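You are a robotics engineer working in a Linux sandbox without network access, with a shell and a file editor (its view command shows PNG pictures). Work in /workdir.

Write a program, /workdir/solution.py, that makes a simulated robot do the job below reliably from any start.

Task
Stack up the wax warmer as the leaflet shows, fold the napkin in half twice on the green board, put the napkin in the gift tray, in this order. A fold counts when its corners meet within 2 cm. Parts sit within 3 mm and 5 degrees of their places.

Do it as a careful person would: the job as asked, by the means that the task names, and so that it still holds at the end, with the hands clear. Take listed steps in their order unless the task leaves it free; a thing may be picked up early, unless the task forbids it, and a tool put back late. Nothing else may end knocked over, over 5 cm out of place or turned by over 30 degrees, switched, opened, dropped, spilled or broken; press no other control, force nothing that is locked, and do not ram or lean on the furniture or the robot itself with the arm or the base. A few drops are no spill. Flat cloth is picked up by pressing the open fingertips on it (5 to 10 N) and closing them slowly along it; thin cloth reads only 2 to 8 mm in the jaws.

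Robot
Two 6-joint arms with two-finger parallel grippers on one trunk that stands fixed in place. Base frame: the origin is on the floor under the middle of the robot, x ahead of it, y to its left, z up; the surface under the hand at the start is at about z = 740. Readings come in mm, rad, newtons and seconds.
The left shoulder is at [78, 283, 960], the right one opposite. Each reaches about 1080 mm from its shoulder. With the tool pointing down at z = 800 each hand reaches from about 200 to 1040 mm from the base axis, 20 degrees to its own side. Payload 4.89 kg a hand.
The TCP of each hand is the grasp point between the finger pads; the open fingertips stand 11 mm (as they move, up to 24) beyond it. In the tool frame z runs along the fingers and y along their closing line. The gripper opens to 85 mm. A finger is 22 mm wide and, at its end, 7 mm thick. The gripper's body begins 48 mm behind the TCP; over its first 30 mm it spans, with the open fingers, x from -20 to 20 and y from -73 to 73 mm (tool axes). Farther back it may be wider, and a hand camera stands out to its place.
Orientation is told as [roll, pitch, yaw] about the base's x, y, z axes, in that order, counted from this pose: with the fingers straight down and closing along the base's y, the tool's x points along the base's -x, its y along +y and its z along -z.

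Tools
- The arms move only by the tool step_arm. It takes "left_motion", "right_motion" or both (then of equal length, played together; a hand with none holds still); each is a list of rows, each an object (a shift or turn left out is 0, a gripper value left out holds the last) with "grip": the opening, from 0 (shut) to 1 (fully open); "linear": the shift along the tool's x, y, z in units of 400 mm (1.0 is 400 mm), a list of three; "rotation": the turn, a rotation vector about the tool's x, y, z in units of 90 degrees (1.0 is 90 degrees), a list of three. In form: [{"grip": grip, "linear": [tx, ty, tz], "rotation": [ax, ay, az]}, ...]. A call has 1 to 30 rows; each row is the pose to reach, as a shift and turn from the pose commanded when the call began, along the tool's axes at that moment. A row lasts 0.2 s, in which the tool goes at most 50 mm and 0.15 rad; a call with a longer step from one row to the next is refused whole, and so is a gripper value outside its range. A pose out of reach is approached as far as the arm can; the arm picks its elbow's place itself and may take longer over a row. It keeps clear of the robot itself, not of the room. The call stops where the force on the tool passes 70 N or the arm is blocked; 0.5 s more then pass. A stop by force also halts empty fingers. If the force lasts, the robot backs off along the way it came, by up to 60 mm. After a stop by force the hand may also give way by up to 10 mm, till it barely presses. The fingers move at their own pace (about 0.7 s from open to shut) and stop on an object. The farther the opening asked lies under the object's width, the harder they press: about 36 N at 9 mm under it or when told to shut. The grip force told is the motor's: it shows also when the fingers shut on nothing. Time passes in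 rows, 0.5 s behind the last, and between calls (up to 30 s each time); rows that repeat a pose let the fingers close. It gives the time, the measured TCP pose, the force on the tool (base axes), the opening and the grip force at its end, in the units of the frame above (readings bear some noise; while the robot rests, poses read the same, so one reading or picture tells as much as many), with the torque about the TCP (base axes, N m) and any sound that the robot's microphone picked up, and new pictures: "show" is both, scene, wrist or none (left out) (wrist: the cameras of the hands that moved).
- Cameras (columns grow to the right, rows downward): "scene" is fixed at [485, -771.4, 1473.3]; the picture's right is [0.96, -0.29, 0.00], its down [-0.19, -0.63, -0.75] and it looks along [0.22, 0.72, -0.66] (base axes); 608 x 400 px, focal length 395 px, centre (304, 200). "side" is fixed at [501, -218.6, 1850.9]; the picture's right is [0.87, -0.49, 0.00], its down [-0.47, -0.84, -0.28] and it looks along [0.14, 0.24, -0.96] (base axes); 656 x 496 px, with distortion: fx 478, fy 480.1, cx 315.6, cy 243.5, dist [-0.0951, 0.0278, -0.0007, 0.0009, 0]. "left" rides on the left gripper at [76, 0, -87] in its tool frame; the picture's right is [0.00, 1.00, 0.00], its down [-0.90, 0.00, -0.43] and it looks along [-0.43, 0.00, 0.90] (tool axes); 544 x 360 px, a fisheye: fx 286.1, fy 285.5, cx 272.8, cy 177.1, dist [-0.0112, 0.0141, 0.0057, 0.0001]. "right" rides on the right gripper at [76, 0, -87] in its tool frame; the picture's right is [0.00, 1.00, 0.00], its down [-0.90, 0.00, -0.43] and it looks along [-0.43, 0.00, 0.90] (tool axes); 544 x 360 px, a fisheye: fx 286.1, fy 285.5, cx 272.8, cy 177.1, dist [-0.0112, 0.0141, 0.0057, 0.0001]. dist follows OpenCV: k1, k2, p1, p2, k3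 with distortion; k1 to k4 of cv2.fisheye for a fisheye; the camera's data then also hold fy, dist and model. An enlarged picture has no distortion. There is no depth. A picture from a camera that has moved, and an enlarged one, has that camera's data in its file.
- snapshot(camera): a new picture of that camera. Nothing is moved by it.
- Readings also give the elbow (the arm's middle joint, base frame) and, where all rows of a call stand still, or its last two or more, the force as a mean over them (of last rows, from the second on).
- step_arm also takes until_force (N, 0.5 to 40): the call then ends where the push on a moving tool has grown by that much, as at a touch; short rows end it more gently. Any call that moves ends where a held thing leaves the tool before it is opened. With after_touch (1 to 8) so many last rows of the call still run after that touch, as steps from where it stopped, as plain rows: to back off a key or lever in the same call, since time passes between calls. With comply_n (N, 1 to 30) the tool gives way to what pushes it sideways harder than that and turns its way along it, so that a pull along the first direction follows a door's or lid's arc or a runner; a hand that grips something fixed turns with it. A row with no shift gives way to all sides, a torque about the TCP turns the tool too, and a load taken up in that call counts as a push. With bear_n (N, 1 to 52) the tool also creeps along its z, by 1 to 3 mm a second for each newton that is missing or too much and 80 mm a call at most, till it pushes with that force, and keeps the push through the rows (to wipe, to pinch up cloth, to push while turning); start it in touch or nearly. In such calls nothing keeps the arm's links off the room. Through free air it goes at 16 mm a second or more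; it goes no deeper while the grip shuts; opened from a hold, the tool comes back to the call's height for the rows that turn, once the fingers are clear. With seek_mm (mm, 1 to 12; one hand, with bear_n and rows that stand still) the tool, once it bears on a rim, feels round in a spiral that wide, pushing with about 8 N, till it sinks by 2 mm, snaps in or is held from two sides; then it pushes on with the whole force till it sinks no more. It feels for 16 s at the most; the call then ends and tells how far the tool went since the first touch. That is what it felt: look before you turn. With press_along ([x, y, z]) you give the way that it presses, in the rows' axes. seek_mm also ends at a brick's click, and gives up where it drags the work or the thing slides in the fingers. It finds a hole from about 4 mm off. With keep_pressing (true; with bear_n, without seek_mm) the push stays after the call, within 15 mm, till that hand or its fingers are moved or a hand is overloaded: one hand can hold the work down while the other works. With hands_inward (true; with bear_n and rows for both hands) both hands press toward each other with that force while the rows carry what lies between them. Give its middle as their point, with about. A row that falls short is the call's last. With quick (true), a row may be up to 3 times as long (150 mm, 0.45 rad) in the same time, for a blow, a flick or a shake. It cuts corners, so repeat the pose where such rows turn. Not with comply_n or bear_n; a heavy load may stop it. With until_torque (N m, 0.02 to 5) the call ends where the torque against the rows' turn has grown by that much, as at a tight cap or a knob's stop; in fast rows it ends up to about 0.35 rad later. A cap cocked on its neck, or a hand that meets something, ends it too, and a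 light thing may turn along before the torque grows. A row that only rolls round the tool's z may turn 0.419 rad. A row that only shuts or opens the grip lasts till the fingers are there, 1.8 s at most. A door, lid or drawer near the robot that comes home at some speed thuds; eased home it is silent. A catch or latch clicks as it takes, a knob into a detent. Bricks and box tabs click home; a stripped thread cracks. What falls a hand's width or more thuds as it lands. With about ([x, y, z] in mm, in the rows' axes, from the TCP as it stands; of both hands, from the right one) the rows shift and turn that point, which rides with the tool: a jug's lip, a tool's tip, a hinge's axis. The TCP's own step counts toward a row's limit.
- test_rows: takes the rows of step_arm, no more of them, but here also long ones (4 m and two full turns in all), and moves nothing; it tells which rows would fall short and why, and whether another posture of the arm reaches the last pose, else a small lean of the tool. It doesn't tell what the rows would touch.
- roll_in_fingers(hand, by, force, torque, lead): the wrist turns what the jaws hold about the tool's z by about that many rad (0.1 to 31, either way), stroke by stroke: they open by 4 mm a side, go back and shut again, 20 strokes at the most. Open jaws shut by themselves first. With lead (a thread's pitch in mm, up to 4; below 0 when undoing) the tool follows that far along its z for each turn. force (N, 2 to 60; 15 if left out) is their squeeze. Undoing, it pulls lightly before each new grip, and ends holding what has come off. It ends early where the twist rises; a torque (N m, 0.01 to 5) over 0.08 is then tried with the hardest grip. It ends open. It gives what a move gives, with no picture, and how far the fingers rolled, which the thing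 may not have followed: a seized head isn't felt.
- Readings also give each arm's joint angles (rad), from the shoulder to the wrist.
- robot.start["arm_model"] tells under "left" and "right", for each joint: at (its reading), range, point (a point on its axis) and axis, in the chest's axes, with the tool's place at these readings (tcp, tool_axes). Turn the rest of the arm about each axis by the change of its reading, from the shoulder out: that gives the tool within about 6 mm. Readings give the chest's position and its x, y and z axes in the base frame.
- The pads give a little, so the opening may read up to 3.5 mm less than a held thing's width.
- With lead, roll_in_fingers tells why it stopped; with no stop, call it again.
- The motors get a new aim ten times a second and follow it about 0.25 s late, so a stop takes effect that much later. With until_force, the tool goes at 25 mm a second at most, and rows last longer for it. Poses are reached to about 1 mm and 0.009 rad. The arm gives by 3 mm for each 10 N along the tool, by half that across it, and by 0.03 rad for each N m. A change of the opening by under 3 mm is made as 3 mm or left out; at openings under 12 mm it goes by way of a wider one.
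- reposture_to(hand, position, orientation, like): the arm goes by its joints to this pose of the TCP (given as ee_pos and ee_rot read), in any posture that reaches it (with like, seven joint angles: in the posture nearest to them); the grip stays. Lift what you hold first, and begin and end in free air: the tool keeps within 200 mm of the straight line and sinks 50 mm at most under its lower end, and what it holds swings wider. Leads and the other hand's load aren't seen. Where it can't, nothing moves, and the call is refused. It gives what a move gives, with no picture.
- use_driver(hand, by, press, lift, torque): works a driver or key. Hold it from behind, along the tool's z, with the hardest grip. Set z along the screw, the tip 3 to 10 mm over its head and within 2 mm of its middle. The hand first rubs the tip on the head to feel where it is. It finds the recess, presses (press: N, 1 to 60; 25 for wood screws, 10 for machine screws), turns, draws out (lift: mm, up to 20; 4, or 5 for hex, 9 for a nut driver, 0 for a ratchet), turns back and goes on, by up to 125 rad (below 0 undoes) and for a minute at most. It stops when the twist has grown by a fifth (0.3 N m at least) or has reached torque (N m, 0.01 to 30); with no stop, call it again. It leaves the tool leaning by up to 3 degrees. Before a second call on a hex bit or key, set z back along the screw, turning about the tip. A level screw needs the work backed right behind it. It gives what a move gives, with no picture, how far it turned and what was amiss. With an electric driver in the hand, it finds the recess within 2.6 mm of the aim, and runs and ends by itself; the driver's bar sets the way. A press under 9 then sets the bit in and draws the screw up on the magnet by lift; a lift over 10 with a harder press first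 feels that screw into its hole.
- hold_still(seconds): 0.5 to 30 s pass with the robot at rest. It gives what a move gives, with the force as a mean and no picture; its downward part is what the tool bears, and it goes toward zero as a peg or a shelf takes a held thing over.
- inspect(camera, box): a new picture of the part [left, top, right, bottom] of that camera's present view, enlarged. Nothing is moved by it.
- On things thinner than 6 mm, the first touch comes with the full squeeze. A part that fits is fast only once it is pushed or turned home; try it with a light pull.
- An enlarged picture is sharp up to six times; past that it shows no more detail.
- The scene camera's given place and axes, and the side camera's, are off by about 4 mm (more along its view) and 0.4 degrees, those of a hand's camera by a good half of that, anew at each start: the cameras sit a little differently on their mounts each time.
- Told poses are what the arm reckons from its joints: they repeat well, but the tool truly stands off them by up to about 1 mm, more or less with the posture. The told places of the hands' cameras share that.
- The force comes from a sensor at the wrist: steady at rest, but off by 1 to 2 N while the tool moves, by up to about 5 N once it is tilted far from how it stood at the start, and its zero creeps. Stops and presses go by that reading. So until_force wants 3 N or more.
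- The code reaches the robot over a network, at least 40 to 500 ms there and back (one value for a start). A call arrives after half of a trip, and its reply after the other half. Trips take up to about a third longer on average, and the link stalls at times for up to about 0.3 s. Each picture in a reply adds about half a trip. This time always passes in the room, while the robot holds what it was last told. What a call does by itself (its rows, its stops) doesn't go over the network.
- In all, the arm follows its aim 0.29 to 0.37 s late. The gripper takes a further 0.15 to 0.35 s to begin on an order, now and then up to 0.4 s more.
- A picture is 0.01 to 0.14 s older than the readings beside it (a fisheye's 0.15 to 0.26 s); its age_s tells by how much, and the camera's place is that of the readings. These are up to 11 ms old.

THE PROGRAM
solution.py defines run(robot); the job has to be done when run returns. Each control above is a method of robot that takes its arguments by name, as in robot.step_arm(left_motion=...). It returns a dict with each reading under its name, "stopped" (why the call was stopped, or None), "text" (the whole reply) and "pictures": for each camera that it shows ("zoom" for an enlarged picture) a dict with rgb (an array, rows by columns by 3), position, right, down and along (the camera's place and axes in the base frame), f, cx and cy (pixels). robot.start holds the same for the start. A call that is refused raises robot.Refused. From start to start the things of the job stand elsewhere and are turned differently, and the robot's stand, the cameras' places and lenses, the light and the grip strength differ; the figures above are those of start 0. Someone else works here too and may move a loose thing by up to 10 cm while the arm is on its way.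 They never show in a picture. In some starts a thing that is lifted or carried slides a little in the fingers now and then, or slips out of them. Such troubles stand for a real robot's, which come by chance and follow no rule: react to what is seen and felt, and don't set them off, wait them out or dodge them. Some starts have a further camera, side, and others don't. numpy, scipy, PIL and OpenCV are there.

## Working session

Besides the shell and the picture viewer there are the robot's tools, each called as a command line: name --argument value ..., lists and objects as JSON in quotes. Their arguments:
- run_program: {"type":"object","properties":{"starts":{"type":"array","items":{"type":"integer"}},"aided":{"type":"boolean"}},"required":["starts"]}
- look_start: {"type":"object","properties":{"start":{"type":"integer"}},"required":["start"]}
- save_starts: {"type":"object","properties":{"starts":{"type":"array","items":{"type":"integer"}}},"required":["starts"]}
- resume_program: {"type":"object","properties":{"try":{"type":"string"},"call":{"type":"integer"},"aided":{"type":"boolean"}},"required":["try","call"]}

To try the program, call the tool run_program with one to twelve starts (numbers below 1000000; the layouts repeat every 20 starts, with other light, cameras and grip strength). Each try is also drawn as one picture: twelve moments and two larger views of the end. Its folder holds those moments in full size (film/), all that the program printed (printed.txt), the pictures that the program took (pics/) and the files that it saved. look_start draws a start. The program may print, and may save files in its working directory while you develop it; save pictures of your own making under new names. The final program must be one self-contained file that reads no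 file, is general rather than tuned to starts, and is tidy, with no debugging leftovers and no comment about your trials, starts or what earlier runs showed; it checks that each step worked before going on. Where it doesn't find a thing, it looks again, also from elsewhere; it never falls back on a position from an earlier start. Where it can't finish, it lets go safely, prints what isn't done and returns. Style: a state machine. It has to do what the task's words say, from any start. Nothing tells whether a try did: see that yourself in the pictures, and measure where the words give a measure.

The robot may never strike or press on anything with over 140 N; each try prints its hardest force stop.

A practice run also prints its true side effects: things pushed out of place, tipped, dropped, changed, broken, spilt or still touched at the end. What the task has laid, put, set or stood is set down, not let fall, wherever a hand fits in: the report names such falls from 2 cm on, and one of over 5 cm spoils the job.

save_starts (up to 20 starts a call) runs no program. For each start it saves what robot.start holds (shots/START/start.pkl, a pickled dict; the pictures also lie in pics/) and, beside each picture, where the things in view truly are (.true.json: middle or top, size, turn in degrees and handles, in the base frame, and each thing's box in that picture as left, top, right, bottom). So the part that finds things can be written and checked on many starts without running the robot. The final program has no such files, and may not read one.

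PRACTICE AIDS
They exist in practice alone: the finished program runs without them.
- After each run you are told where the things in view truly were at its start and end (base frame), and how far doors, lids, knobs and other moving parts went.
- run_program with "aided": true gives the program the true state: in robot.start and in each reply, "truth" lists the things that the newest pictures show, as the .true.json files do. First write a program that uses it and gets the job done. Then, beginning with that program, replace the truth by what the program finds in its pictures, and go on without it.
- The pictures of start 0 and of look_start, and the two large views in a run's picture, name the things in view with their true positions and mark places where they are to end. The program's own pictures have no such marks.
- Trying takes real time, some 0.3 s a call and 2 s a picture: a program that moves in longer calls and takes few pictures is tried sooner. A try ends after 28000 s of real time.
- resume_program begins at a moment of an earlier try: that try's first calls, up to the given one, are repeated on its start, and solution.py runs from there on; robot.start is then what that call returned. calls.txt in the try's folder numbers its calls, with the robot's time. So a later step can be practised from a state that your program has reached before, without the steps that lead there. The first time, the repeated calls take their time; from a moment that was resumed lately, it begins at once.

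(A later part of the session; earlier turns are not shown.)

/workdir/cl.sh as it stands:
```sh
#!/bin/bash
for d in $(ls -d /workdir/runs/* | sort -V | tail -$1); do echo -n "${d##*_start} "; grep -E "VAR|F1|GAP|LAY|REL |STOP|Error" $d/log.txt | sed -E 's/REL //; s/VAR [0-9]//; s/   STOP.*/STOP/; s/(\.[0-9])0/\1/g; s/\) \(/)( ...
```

```bash
cd /workdir; bash cl.sh 12 300
```

```text
1140  {FI:3,FO:38,FY:-3}|g1.9 1.9|F1 (-9,2)(-2,2)|g1.7 4.8|(-7,0)(48,-6)(41,-17)=55|
1141  {FI:-1,FO:42,FY:-1.5}|g2.1 2.1|F1 (-5,3)(-1,3)|g2.1 4.8|(-12,0)(6,0)(-3,-10)=18|(-10,-1)(4,1)(-5,-7)=14|
1143  {FI:3,FO:38,FY:-1.5}|g2.0 2.0|F1 (-4,3)(0,2)|g2.0 2.7|(-13,-4)(2,-7)(-6,-16)=17|(-10,-2)(-2,-4)(-10,-12)=16|
1145  {FI:3,FO:46,FY:-1.5}|g2.0 2.0|F1 (-4,2)(0,3)|g4.0 4.4|(-12,0)(17,-2)(19,-13)=34|(-9,0)(11,-1)(10,-11)=22|
1147  {FI:3,FO:38,FY:7}|g6.5 2.1|F1 (-6,2)(0,3)|g7.3 6.0|(-8,2)(-1,-3)(-4,-20)=22|(-7,-5)(-16,8)(-21,-8)=22|
1148  {FI:-1,FO:42,FY:7}|g1.9 1.9|F1 (-8,2)(-5,2)|gfail|F1 (-6,4)(-5,3)|g1.6 3.5|(-25,-11)(-13,-4)(-32,-24)=40|(-21,-8)(-19,1)(-44,-19)=48|
1150  {FI:3,FO:46,FY:7}|g1.9 1.9|F1 (-6,2)(0,2)|gfail|F1 (-8,5)(2,-3)|g1.9 5.2|(-11,1)(-13,-14)(-18,-19)=26|(-1,-2)(-20,-8)(-25,-12)=28|
1152  {FI:-1,FO:42,FY:6}|g2.0 6.5|STOP|F1 (-10,2)(0,1)|g4.5 4.8|STOP|(-15,-18)(-2,-2)(38,-1)=56|(-15,-13)(-4,-3)(15,-13)=30|
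1154  {FI:3,FO:46,FY:-1.5}|g2.0 2.0|F1 (-6,2)(0,2)|g8.8 3.6|(-10,1)(15,-5)(14,-25)=35|(-7,2)(6,-2)(0,-20)=23|
1155  {FI:3,FO:46,FY:7}|g1.9 1.9|F1 (-6,2)(-1,2)|g5.5 3.1|(-7,2)(6,-1)(-7,-11)=16|(-6,1)(4,0)(-9,-8)=15|
1158  {FI:3,FO:38,FY:6}|g7.2 2.0|F1 (-6,3)(1,3)|gfail|F1 (-4,6)(1,0)|g8.4 10.8|
1159  {FI:-1,FO:42,FY:-3}|g4.8 2.0|F1 (-7,2)(0,2)|g2.0 4.8|(-12,2)(5,-1)(-4,-9)=17|(-10,1)(2,0)(-7,-6)=12|
```

```bash
cd /workdir; cat src/a_base.py src/e_rig.py src/d_flat.py
```

```text
"""Stack the wax warmer, fold the napkin twice on the board and lay it in the gift tray.

Lengths are in mm, angles in degrees, and places in the robot's base frame.
"""
import itertools
import math
from collections import Counter
from dataclasses import dataclass

import cv2
import numpy as np
from scipy.ndimage import maximum_filter1d
from scipy.optimize import least_squares
from scipy.spatial.transform import Rotation

STEPS = ['stack the wax warmer', 'fold the napkin twice', 'put the napkin in the gift tray']

AHEAD, LEFT, UP = np.eye(3)
HANDS = ('left', 'right')
SIDE = {'left': 1, 'right': -1}
SHOULDER = {hand: np.array([60., 420. * SIDE[hand], 960.]) for hand in HANDS}   # where the upper arm swings
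TABLE = 740.0                     # nominal height; the true one is felt
WIDE = 85.0                       # full opening of a gripper


@dataclass(frozen=True)
class Part:
    """A round part of the warmer. Heights count from its underside."""
    name: str
    radius: float
    height: float
    seat: float                   # its underside over the table, once it is stacked
    width: float                  # where the jaws take it
    hold: float                   # height of the fingertips in that grasp
    rims: tuple                   # edges that show from above as (radius, height), plainest first
    skirts: tuple                 # edges that show only on the camera's side
    face: tuple                   # band that shows its colour: inner radius, outer radius
    colour: tuple                 # against the table, see View.colours


FOOT = Part('foot', 46, 20, 0, 92, 0, ((46, 19), (29.5, 19)), (), (0, 42), (.31, -.23, -.95))
CUP = Part('tealight cup', 21.5, 18, 9, 43, 12, ((21.5, 18),), ((21.25, 0),), (0, 19), (.32, -1.08, -1.0))
TEALIGHT = Part('tealight', 19, 32, 13, 38, 16, ((19, 24),), ((19, 1),), (4, 16), (-.02, .02, .27))
SLEEVE = Part('sleeve', 29, 70, 14, 58, 42, ((29, 69), (25, 69)), ((29, 1),), (24, 28), (-.31, .06, -.5))
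COLLAR = Part('collar', 29, 19, 77, 58, 9, ((29, 18), (25, 18)), ((29, 6.5),), (22, 28), (.35, -.30, -.7))
DISH = Part('dish', 29, 20, 89, 58, 10, ((29, 19), (26, 20)), ((29, 6),), (0, 27), (0, .03, .14))
TART = Part('wax tart', 17, 16, 101, 34, 9, ((16.6, 15),), ((14, 0),), (0, 14), (.45, .21, -.05))
DOME = Part('dome', 32, 41, 102, 17.5, 26, ((31.75, 8.5), (9, 38)), ((31.75, 0),), (0, 27), (-.44, .08, -.47))
STACK = (FOOT, CUP, TEALIGHT, SLEEVE, COLLAR, DISH, TART, DOME)
PLAINEST_FIRST = (FOOT, DOME, SLEEVE, TART, CUP, COLLAR, TEALIGHT, DISH)

NAPKIN_COLOUR = (.13, .29, -.15)
BOARD_COLOUR = (-.27, -.15, -.58)
TRAY_COLOUR = (.17, -.29, -.07)


class GiveUp(Exception):
    """The job cannot be carried on."""


# ---------------------------------------------------------------- geometry

def length(v):
    return float(np.linalg.norm(v))


def unit(v):
    return np.asarray(v, float) / length(v)


def at(xy, z):
    return np.array([xy[0], xy[1], z], float)


def apart(a, b):
    """Distance as seen from above."""
    return math.hypot(a[0] - b[0], a[1] - b[1])


def resample(points, marks, count):
    """So many points on a line through others, evenly spaced by the marks of these."""
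    return np.array([np.interp(np.linspace(0, marks[-1], count), marks, column) for column in np.transpose(points)]).T


def turn(axis, degrees):
    return Rotation.from_rotvec(unit(axis) * math.radians(degrees)).as_matrix()


def tool_axes(roll_pitch_yaw):
    return Rotation.from_euler('xyz', roll_pitch_yaw).as_matrix() @ np.diag([-1., 1., -1.])


def down(yaw=0., lean=0.):
    """Tool axes with the fingers down; with lean they point that much forward."""
    return tool_axes(np.radians([0, -lean, yaw]))


def heading(direction):
    return math.degrees(math.atan2(direction[1], direction[0]))


def tip_length(gap):
    """How far the fingertips stand beyond the TCP."""
    return float(np.interp(gap, [0, 17, 33, 42, 58, 70, 85], [24, 24, 23, 22, 19.5, 16.5, 11]))


def closing(opening):
    """Openings, row by row, with which the jaws shut slowly on cloth."""
    return [*np.arange(opening - 4, 11, -4), 6, 0, 0, 0]


def tips_at(point, axes, gap=0.):
    """The TCP that has the fingertips over a point, their lowest edge at its height."""
    edge = 11 * abs(axes[2, 0]) + (7 + gap / 2) * abs(axes[2, 1])
    return point - axes[:, 2] * tip_length(gap) + UP * edge


def in_reach(hand, point, axes):
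    """Whether upper arm and forearm span the way to the wrist, with some to spare."""
    wrist = point - axes[:, 2] * 242 - SHOULDER[hand]
    bearing = math.atan2(wrist[1], wrist[0]) + math.asin(SIDE[hand] * 134 / max(134, length(wrist[:2])))
    across = np.array([-math.sin(bearing), math.cos(bearing), 0])
    return length(wrist - across * (wrist @ across) - 100 * unit(np.cross(axes[:, 2], across))) < 803


def leaned_to_reach(hand, point, axes):
    """The axes, with the fingers leaning away from the shoulder as far as it takes to get there."""
    hinge = np.cross(point - SHOULDER[hand], UP)
    choices = [turn(hinge, lean) @ axes for lean in range(0, 45, 5)]
    return next((choice for choice in choices if in_reach(hand, point, choice)), choices[-1])


def hand_points(gap):
    """Outermost points of fingers, links and camera, in the tool's axes."""
    tip, half = tip_length(gap), gap / 2
    outline = [(11, half, tip), (11, half + 7, tip), (0, half + 7, tip), (11, half + 12, tip - 20),
               (13, half + 20, tip - 36), (15, half + 28, -25), (20, 73, -48), (20, 30, -48)]
    points = [(i * x, j * y, z) for x, y, z in outline for i in (-1, 1) for j in (-1, 1)]
    return np.array(points + list(itertools.product((45, 70, 98), (-24, 0, 24), (-66,))))


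def clearance(points, obstacles):
    """Least distance of points from upright cylinders, each given as (place, radius, top)."""
    return min((np.maximum(np.linalg.norm((points - place)[:, :2], axis=1) - radius, points[:, 2] - top).min()
                for place, radius, top in obstacles), default=math.inf)


def lift_needed(points, obstacles):
    """For each set of points, how far it has to rise to pass well clear of such cylinders."""
    return np.max([np.where(np.linalg.norm((points - place)[..., :2], axis=-1) < radius + 12,
                            top + 12 - points[..., 2], 0).max(-1) for place, radius, top in obstacles], axis=0)


# ---------------------------------------------------------------- the robot

class Rig:
    """Moves and pictures in the base frame. A pose is (TCP, tool axes, opening or None to keep it)."""

    def __init__(self, robot):
        self.robot = robot
        self.readings = dict(robot.start)
        self.cameras = {hand: Camera() for hand in HANDS}
        self.wide = {}                # the last whole picture of each hand's camera

    def call(self, tool, **arguments):
        reply = getattr(self.robot, tool)(**arguments)
        self.readings.update(reply)
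        return reply

    def tcp(self, hand):
        return np.array(self.readings[hand + '_ee_pos'], float)

    def axes(self, hand):
        return tool_axes(self.readings[hand + '_ee_rot'])

    def gap(self, hand):
        return self.readings[hand + '_finger_gap']

    def push(self, hand):
        return self.readings[hand + '_wrist_force'][2]

    def row(self, hand, tcp, axes, gap):
        now = self.axes(hand)
        row = {'linear': (now.T @ (tcp - self.tcp(hand)) / 400).tolist(),
               'rotation': (Rotation.from_matrix(now.T @ axes).as_rotvec() / (math.pi / 2)).tolist()}
        if gap is not None:
            row['grip'] = float(np.clip(gap / WIDE, 0, 1))
        return row

    def follow(self, ways, **options):
        """Run each hand through its poses. Tells why they did not get to the end, or None."""
        for first in range(0, len(next(iter(ways.values()))), 30):
            pieces = {hand: way[first:first + 30] for hand, way in ways.items()}
            rows = {hand + '_motion': [self.row(hand, *pose) for pose in piece] for hand, piece in pieces.items()}
            stopped = self.call('step_arm', **rows, **options)['stopped']
            if stopped:
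                return stopped
            if any(length(self.tcp(hand) - piece[-1][0]) > 8 for hand, piece in pieces.items()):
                return 'a hand fell short of its goal'
        return None

    def move(self, goals, step=40., dwell=0, **options):
        """Take each hand straight to its pose. Tells why they did not get there, or None."""
        turns = {hand: Rotation.from_matrix(axes @ self.axes(hand).T).as_rotvec()
                 for hand, (_, axes, _) in goals.items()}
        count = max(1, *(math.ceil(max(length(goals[hand][0] - self.tcp(hand)) / step, length(turns[hand]) / .12))
                         for hand in goals))
        shares = [min(1, i / count) for i in range(1, count + dwell + 1)]
        return self.follow({hand: [(self.tcp(hand) + (tcp - self.tcp(hand)) * share,
                                    Rotation.from_rotvec(turns[hand] * share).as_matrix() @ self.axes(hand), gap)
                                   for share in shares] for hand, (tcp, _, gap) in goals.items()}, **options)

    def go(self, goals, **options):
        """A move through free air, which has to get there."""
        if self.move(goals, **options):
            trouble = self.move(goals, **options)
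            if trouble:
                raise GiveUp(trouble)

    def shift(self, hands, offset, **options):
        return self.move({hand: (self.tcp(hand) + offset, self.axes(hand), None) for hand in hands}, **options)

    def travel(self, goals, level):
        """Rise to a level, cross over and come down to the poses."""
        low = [hand for hand in goals if self.tcp(hand)[2] < level - 5]
        if low:
            self.go({hand: (at(self.tcp(hand), level), self.axes(hand), None) for hand in low}, step=30)
        self.go({hand: (at(tcp, max(tcp[2], level)), axes, gap) for hand, (tcp, axes, gap) in goals.items()})
        if any(tcp[2] < level - 1 for tcp, _, _ in goals.values()):
            self.go(goals, step=25)

    def grip(self, hands, gap, rows=5):
        self.call('step_arm', **{hand + '_motion': [{'grip': float(np.clip(gap / WIDE, 0, 1))}] * rows
                                 for hand in hands})

    def settle(self):
        self.call('hold_still', seconds=.5)

    def view(self, hand, picture):
        return View(picture, self.tcp(hand), self.axes(hand), self.gap(hand), self.cameras[hand])

    def look(self, hand):
        self.settle()
        self.wide[hand] = self.view(hand, self.call('snapshot', camera=hand)['pictures'][hand])
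        return self.wide[hand]

    def zoom(self, hand, point, radius):
        """An enlarged picture of the surroundings of a point."""
        self.settle()
        wide, lens = self.wide[hand], self.wide[hand].picture
        point = wide.tcp + wide.tool @ self.axes(hand).T @ (point - self.tcp(hand))
        middle, half = wide.project(point), lens['f'] * radius / length(point - wide.eye)
        size = lens['rgb'].shape[1::-1]
        box = np.r_[np.clip(middle - half, 0, np.subtract(size, 40)), np.clip(middle + half, 40, size)]
        return self.view(hand, self.call('inspect', camera=hand, box=[int(x) for x in box])['pictures']['zoom'])

    def feel(self, hand, depth):
        """Sink until something is touched. Gives the height of the shut fingertips there, or None."""
        touched = self.shift([hand], -UP * depth, step=5, until_force=4)
        self.settle()
        return self.tcp(hand)[2] - tip_length(0) if touched else None


# ---------------------------------------------------------------- finding board, napkin and tray

class Outline:
    """A flat, roughly rectangular thing. Its axes are the ones nearest to ahead and left."""

    def __init__(self, points):
        self.points = points
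        angle = cv2.minAreaRect(points[:, :2].astype(np.float32))[2]
        self.yaw = (angle + 45) % 90 - 45
        self.ahead, self.left = (turn(UP, self.yaw) @ axis for axis in (AHEAD, LEFT))
        spans = points @ np.array([self.ahead, self.left]).T
        self.size = np.ptp(spans, axis=0)
        middle = spans.min(0) + self.size / 2
        self.centre = self.ahead * middle[0] + self.left * middle[1] + UP * points[0, 2]

    def corner(self, ahead, left):
        return self.points[(self.points @ (self.ahead * ahead + self.left * left)).argmax()]

    def edge(self, start, direction, lanes=(0,)):
        """How far the outline lies from a point along a direction: the mean over lanes to its sides."""
        along, aside = (self.points - start) @ direction, (self.points - start) @ np.cross(UP, direction)
        off = [np.abs(aside - lane) for lane in lanes]
        return float(np.mean([along[d <= max(2, d.min())].max() for d in off]))

    def overhang(self, inner):
        """How far another outline sticks out over this one's rectangle."""
        spans = np.abs((inner.points - self.centre) @ np.array([self.ahead, self.left]).T)
        return float((spans - self.size / 2).max())


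class FlatMap:
    """Views laid over each other as seen from above, each spot sorted by its colour."""
    KINDS = {'pale': (0, 0, 0), 'napkin': NAPKIN_COLOUR, 'board': BOARD_COLOUR, 'tray': TRAY_COLOUR}

    def __init__(self, views, centre, half, step=1.):
        self.grid, self.step = plane(centre, half, half, step), step
        seen = [view.colours(self.grid) for view in views]
        count = sum(shows.astype(np.float32) for _, shows in seen)
        colours = sum(colours * shows[..., None] for colours, shows in seen) / np.maximum(count, 1)[..., None]
        self.colours = cv2.GaussianBlur(colours, (0, 0), 1)
        scores = np.array([likeness(self.colours, colour, (.12, .12, .6)) for colour in self.KINDS.values()])
        known = (count > 0) & (scores.max(0) > .02)
        pale = (scores.argmax(0) == 0).astype(np.uint8)
        scores[0] *= cv2.morphologyEx(pale, cv2.MORPH_OPEN, self.brush(4))     # two colours blur into a pale seam
        self.kind = np.where(known, scores.argmax(0), -1)

    def brush(self, width):
        return np.ones((int(width / self.step) | 1,) * 2, np.uint8)

    def mask(self, kind):
        return (self.kind == list(self.KINDS).index(kind)).astype(np.uint8)

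    def outline(self, *kinds, least=90.):
        """The largest patch of these kinds, with stripes bridged, if it is no smaller than least squared."""
        mask = cv2.morphologyEx(sum(self.mask(kind) for kind in kinds), cv2.MORPH_OPEN, self.brush(5))
        mask = cv2.morphologyEx(mask, cv2.MORPH_CLOSE, self.brush(17))
        rim = max(cv2.findContours(mask, cv2.RETR_EXTERNAL, cv2.CHAIN_APPROX_NONE)[0], key=cv2.contourArea,
                  default=None)
        if rim is None or cv2.contourArea(rim) * self.step ** 2 < least ** 2:
            return None
        return Outline(self.grid[rim[:, 0, 1], rim[:, 0, 0]])

    def onto_stripe(self, point, across):
        """The point, shifted across onto the napkin's stripe if one runs close by."""
        offsets = self.grid[self.mask('napkin') == 0] - point
        near = (np.abs(offsets @ across) < 22) & (np.abs(offsets @ np.cross(UP, across)) < 4)
        if near.sum() * self.step ** 2 < 20:
            return point
        return point + across * np.median(offsets[near] @ across)
```

```bash
cd /workdir; cat src/f_job.py
```

```text
# ---------------------------------------------------------------- the job

class Job:
    """The state machine: each state does one step, checks it and gives the next state.

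    The left hand stacks and does the exact looking; both fold; the right one takes the napkin to the tray.
    """
    MOST_VISITS = 16
    DETOURS = ((0, 0), (45, 60), (-45, -60), (45, -60), (-45, 60))          # of a repeated look
    NUDGES = ((0, 0), (0, 0), (0, 0), (1.5, 0), (-1.5, 0))                  # after landing on a rim
    FIRST_DESCENT = ((0, 143), (60, 103), (150, 7))                         # of a hanging fold: (run, height)
    SECOND_DESCENT = ((0, 140), (15, 127), (82, 108), (120, 86), (215, 10))
    SCOOPS = ((0, 26), (-10, 30), (0, 34), (-20, 30))                       # along the fold, and how far under it
    STROKES = (((-38, 130), (-8, 130)), ((-11, 22), (-11, 0)), ((-11, 50), (-11, 10)))   # from where the folds meet

    def __init__(self, robot):
        self.rig = Rig(robot)
        self.visits = Counter()
        self.attempt = 0
        self.done = []                # steps of the task that are finished
        self.table = TABLE
        self.foot = None
        self.stack = {FOOT: np.zeros(3)}   # stacked parts, each with its place from the foot's
        self.loose = {}               # places of the others
        self.hover_axes = None
        self.held = None              # place of the held part in the tool's axes
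        self.landings = 0
        self.seated = self.has_slid = False
        self.home = None              # where the held part was taken from
        self.slipped_at = None
        self.board = self.napkin = self.shape = self.flat = self.tray = self.spread = None
        self.smoothed = set()         # where the folded napkin has been stroked flat

    def run(self):
        state = self.find_foot
        while state:
            key = (state.__name__, len(self.stack), len(self.done))
            self.attempt = self.visits[key]
            if self.attempt == self.MOST_VISITS:
                raise GiveUp('no success in the step "%s"' % state.__name__.replace('_', ' '))
            self.visits[key] += 1
            state = state()

    @property
    def part(self):
        """The part whose turn it is."""
        return STACK[len(self.stack)]

    @property
    def perched(self):
        """Whether that part stands on something other than the table."""
        return self.loose[self.part][2] > self.table + 7

    @property
    def safe_level(self):
        """A height of the TCP at which an empty hand passes over the whole warmer."""
        return self.table + 195

    @property
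    def detour(self):
        return at(self.DETOURS[self.attempt % len(self.DETOURS)], 0)

    def parked(self, hand):
        return {hand: (np.array([480, 440 * SIDE[hand], self.table + 270]), down(), WIDE)}

    def look_from(self, hand, point, lean=0.):
        """A picture from high over the table; it does no harm if the hand stops a little short."""
        if self.rig.tcp(hand)[2] < self.safe_level - 5:
            self.rig.shift([hand], UP * (self.safe_level - self.rig.tcp(hand)[2]), step=30)
        self.rig.move({hand: (point, leaned_to_reach(hand, point, down(0, lean)), None)})
        return self.rig.look(hand)

    # ------------------------------------------------------------ finding the parts

    def views_of_parts(self):
        spots = ((600, 520, -10), (600, 360, -10), (600, 200, -10), (810, 200, 0), (810, 360, 0), (810, 520, 0))
        return [self.look_from('left', at((x, y), self.table + 250) + self.detour, lean) for x, y, lean in spots]

    def find_foot(self):
        self.rig.travel({**self.parked('left'), **self.parked('right')}, self.safe_level)
        views, middle = self.views_of_parts(), at((730, 370), self.table)
        self.rig.cameras['left'].learn_table(views, plane(middle, 180, 180, 6))
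        self.foot = find_parts(views, [FOOT], {}, middle, 340).get(FOOT)
        return self.find_foot if self.foot is None else self.calibrate

    def over_foot(self, height, yaw=0., gap=WIDE):
        tcp = self.foot + UP * height
        return {'left': (tcp, leaned_to_reach('left', tcp, down(yaw)), gap)}

    def calibrate(self):
        """Feel the table's height in the foot's recess, and learn how the camera sits on the hand."""
        rig = self.rig
        rig.travel(self.over_foot(125), self.safe_level)
        self.foot, quality = fit_part(rig.look('left'), FOOT, self.foot, 12)
        if quality < .5:
            return self.find_foot
        rig.go(self.over_foot(75, gap=0), step=15, dwell=3)
        floor = rig.feel('left', 65)
        views = []
        rig.go(self.over_foot(120, gap=None))
        rig.grip(['left'], WIDE)
        for height, yaw in ((120, 0), (120, -80), (120, 80), (200, 0)):
            rig.go(self.over_foot(height, yaw))
            views.append(rig.zoom('left', self.foot + UP * 10, 66))
        if floor is None or fit_part(views[0], FOOT, self.foot, 9, 9)[1] < .5:
            return self.find_foot
        self.table = floor - CUP.seat
        mount, self.foot, misfit = solve_mount(views, at(self.foot, self.table))
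        if misfit > 10:
            return self.calibrate
        rig.cameras['left'].mount = mount
        return self.survey

    def find_stack(self, views):
        top = list(self.stack)[-1]
        place = find_parts(views, [top], {}, self.foot + UP * top.seat, 140).get(top)
        if place is not None:
            self.foot = at(place, self.table)

    def survey(self):
        views, wanted = self.views_of_parts(), STACK[len(self.stack):]
        self.find_stack(views)
        self.loose = find_parts(views, wanted, {FOOT: self.foot}, at((730, 340), self.table), 370)
        if self.slipped_at is not None:
            return self.find_fallen
        enough = len(self.loose) == len(wanted) or (self.attempt and self.part in self.loose)
        return self.aim if enough else self.survey

    def find_fallen(self):
        """A part that slipped out may have come to rest on something else."""
        part, spot = self.part, at(self.slipped_at, self.table)
        views = [self.look_from('left', spot + offset + self.detour / 2 + UP * 215)
                 for offset in ((-30, 0, 0), (60, 0, 0), (20, 70, 0), (20, -70, 0))]
        lifts = np.arange(0, self.slipped_at[2] - self.table + 1, 5)
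        beside = {other: place for other, place in self.loose.items() if other is not part}
        place = find_parts(views, [part], {FOOT: self.foot, **beside}, spot, 130, lifts, .1).get(part)
        if place is None and part not in self.loose:
            return self.find_fallen
        self.loose[part] = self.loose[part] if place is None else place
        return self.aim

    # ------------------------------------------------------------ stacking

    def obstacles(self, with_stack=True):
        """All that stands around the part whose turn it is."""
        places = {part: place for part, place in self.loose.items() if part is not self.part}
        if with_stack:
            places.update({part: self.foot + offset for part, offset in self.stack.items()})
        return [(place, part.radius, place[2] + part.height) for part, place in places.items()]

    def grasp_pose(self):
        """The grasp with the most room round the hand, as upright and as straight as will do."""
        part, place = self.part, self.loose[self.part]
        opening, obstacles = part.width + 22, self.obstacles(apart(place, self.foot) > 10)
        choices = []
        for yaw, lean in itertools.product(range(-90, 91, 10), range(0, 36, 5)):
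            axes = down(yaw, lean)
            tcp = tips_at(place + UP * part.hold, axes, part.width)
            ends = ((tcp, axes), (at(tcp, self.safe_level), axes), (at(self.foot, self.safe_level), down(0, lean)))
            if all(in_reach('left', *end) for end in ends):
                room = min(clearance(tcp + hand_points(opening) @ axes.T, obstacles), 12)
                choices.append((room - .04 * abs(yaw) - .3 * lean, tcp, axes, opening, lean))
        if not choices:
            raise GiveUp('the %s is out of reach' % part.name)
        _, tcp, axes, opening, lean = max(choices, key=lambda choice: choice[0])
        self.hover_axes = down(0, lean)
        return tcp, axes, opening

    def aim(self):
        """Look at the part from close above."""
        rig, part, place = self.rig, self.part, self.loose[self.part]
        tcp, axes, _ = self.grasp_pose()
        rig.travel({'left': (at(tcp, place[2] + part.rims[0][1] + 85), axes, WIDE)}, self.safe_level)
        view = rig.zoom('left', place + UP * part.height / 2, part.radius + 30)
        seen, quality = fit_part(view, part, place, 12, 0 if place[2] == self.table else 4.5)
        if quality < (.3 if self.perched else .45):
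            return self.survey
        self.loose[part] = seen
        return self.aim if apart(seen, place) > 9 else self.grasp

    def grasp(self):
        """Come down gently, see that the part is still between the fingers, and take it."""
        rig, part, place, perched = self.rig, self.part, self.loose[self.part], self.perched
        tcp, axes, opening = self.grasp_pose()
        above = {'left': (at(tcp, rig.tcp('left')[2]), axes, opening)}
        if np.trace(axes.T @ rig.axes('left')) < 2.9:
            rig.travel(above, self.safe_level)
        rig.go(above, dwell=2)
        if rig.move({'left': (tcp, axes, None)}, step=10, until_force=5):
            if not perched or rig.tcp('left')[2] > tcp[2] + part.rims[0][1] - part.hold:
                return self.survey
            rig.shift(['left'], UP * 3)
        seen, quality = fit_part(rig.look('left'), part, place, 5)
        if not perched and (quality < .4 or apart(seen, place) > 4):
            return self.survey
        rig.grip(['left'], part.width - 12)
        if not self.holding():
            rig.grip(['left'], opening)
            return self.survey
        self.held = rig.axes('left').T @ (place - rig.tcp('left')) * (1, 0, 1)
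        self.landings, self.slipped_at = 0, None
        if perched:
            return self.set_aside
        self.home = place
        return self.carry

    def holding(self):
        return abs(self.rig.gap('left') - self.part.width) < 4

    def lost_part(self):
        self.slipped_at, self.held = self.held_place(), None
        self.rig.grip(['left'], self.part.width + 12)
        return self.survey

    def hold_at(self, underside, axes):
        return {'left': (underside - axes @ self.held, axes, None)}

    def held_place(self):
        return self.rig.tcp('left') + self.rig.axes('left') @ self.held

    def over_stack(self):
        """Where the held part's underside is when it hovers over the part that is to bear it."""
        bearer = [part for part in self.stack if part.radius > self.part.radius - 4][-1]
        top = max(part.seat + part.height for part in self.stack)
        return at(self.foot + self.stack[bearer] / 2, self.table + top + 8)

    def carrying_way(self, end, end_axes):
        """Poses that bring the held part to a place: low, and round other things rather than over them."""
        start, axes, obstacles = self.held_place(), self.rig.axes('left'), self.obstacles()
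        twist = Rotation.from_matrix(end_axes @ axes.T).as_rotvec()
        shares = np.linspace(0, 1, 61)

        def turned(share):
            return Rotation.from_rotvec(share * twist).as_matrix() @ axes

        hand, rim = hand_points(self.part.width) - self.held, SPOKES[::8] * self.part.radius
        load = np.array([np.vstack([hand @ turned(share).T, rim]) for share in shares])

        def way_by(corner):
            legs = np.cumsum([0, apart(start, corner) + 1e-6, apart(corner, end) + 1e-6])
            way = resample([at(point, self.table + 15) for point in (start, corner, end)], legs, len(shares))
            lift = lift_needed(way[:, None] + load, obstacles)
            return legs[2] * (1 + 4 * np.mean(lift > 0)), way + UP * maximum_filter1d(lift, 3)[:, None]

        known = np.array([start, end, *(place for place, _, _ in obstacles)])
        corners = [(start + end) / 2, *itertools.product(*np.linspace(known.min(0), known.max(0), 9).T[:2])]
        way = min(map(way_by, corners), key=lambda choice: choice[0])[1]
        way[:, 2] = np.maximum(way[:, 2], (start[2] + 15) * (np.linalg.norm((way - start)[:, :2], axis=1) < 40))
        way = np.c_[np.vstack([start, way, end]), np.r_[0, shares, 1]]
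        steps = np.diff(way, axis=0)
        rows = np.cumsum([0, *np.maximum(np.linalg.norm(steps[:, :3], axis=1) / 16, steps[:, 3] * length(twist) / .1)])
        return [(point[:3] - turned(point[3]) @ self.held, turned(point[3]), None)
                for point in resample(way, rows, math.ceil(rows[-1]) + 1)[1:]]

    def carry(self):
        trouble = self.rig.follow({'left': self.carrying_way(self.over_stack(), self.hover_axes)})
        if not self.holding():
            return self.lost_part()
        return self.carry if trouble else self.align

    def put_back(self):
        """Stand the held part where it was taken from. Tells whether it stayed in the fingers till then."""
        rig = self.rig
        rig.follow({'left': self.carrying_way(self.home + UP * 25, rig.axes('left'))})
        if not self.holding():
            return False
        rig.shift(['left'], UP * (self.table - 12 - self.held_place()[2]), step=5, until_force=4)
        self.loose[self.part], self.held = at(self.held_place(), self.table), None
        rig.grip(['left'], self.part.width + 16)
        return True

    def set_aside(self):
        """A part that may sit askew in the fingers is stood on the table and taken anew."""
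        return self.aim if self.put_back() else self.lost_part()

    def align(self):
        """See the held part and the foot in one picture, and bring the one over the other."""
        rig, part = self.rig, self.part
        view = rig.zoom('left', self.held_place() + UP * (part.rims[0][1] / 2 - 20), 72)
        if not self.holding():
            return self.lost_part()
        foot, quality = fit_part(view, FOOT, self.foot, 9, near_half=True)
        if quality < .55:
            self.find_stack([self.look_from('left', self.foot + offset + UP * 260)
                             for offset in (AHEAD * -60, LEFT * 70, LEFT * -70, AHEAD * 70)])
            return self.carry
        self.foot = foot
        free, free_quality = fit_part(view, part, self.held_place(), 7.5, 7.5)
        kept = self.held_place() + view.tool[:, 1] * ((free - self.held_place()) @ view.tool[:, 1])
        self.has_slid = free_quality > fit_part(view, part, kept, 0)[1] + .1
        self.held = view.tool.T @ ((free if self.has_slid else kept) - view.tcp)
        rig.go(self.hold_at(self.over_stack() + at(self.NUDGES[self.landings], 0), self.hover_axes), dwell=2)
        return self.lower

    def lower(self):
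        """Set the part down; the height at which it touches tells whether it is home."""
        rig, part, hover = self.rig, self.part, self.held_place()
        seat = self.table + part.seat
        rig.move(self.hold_at(at(hover, seat - 10), self.hover_axes), step=5, until_force=4)
        rig.settle()
        if not self.holding():
            return self.lost_part()
        high = self.held_place()[2] - seat
        self.seated = abs(high) < 2.8
        self.landings += 1
        wedged = part is DOME and self.landings >= 3 and 0 < high < 9.5 and not self.has_slid
        if high >= 2.8 and not wedged:                # the dome binds in the fingers and drops home once let go
            rig.move(self.hold_at(hover, self.hover_axes), step=10)
            return self.align if self.landings < len(self.NUDGES) else self.set_aside
        rig.grip(['left'], part.width + 12)
        self.held = None
        rig.shift(['left'], UP * (part.height + 15), step=15)
        return self.check

    def see_on_stack(self, part, rise):
        """A part's place from the foot's, or None if it does not show on the stack."""
        seat = self.foot + UP * part.seat
        self.rig.go(self.over_foot(part.seat + part.rims[0][1] + 85), step=25)
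        view = self.rig.zoom('left', seat - UP * part.seat / 4, 72)
        foot, foot_quality = fit_part(view, FOOT, self.foot, 9, near_half=True)
        place, quality = fit_part(view, part, foot + UP * part.seat, 6, rise)
        if min(foot_quality, quality + .1) < .55:
            return None
        self.foot = foot
        return place - foot

    def check(self):
        part = self.part
        offset = self.see_on_stack(part, 0 if self.seated else 7.5)
        if offset is None:
            return self.survey
        if length(offset[:2]) > 2.2 + .3 * self.attempt or offset[2] > part.seat + 2.8:
            self.loose[part] = self.foot + offset
            return self.grasp
        self.stack[part] = offset
        del self.loose[part]
        if len(self.stack) < len(STACK):
            return self.aim if self.part in self.loose else self.survey
        self.done.append(STEPS[0])
        return self.find_board
```

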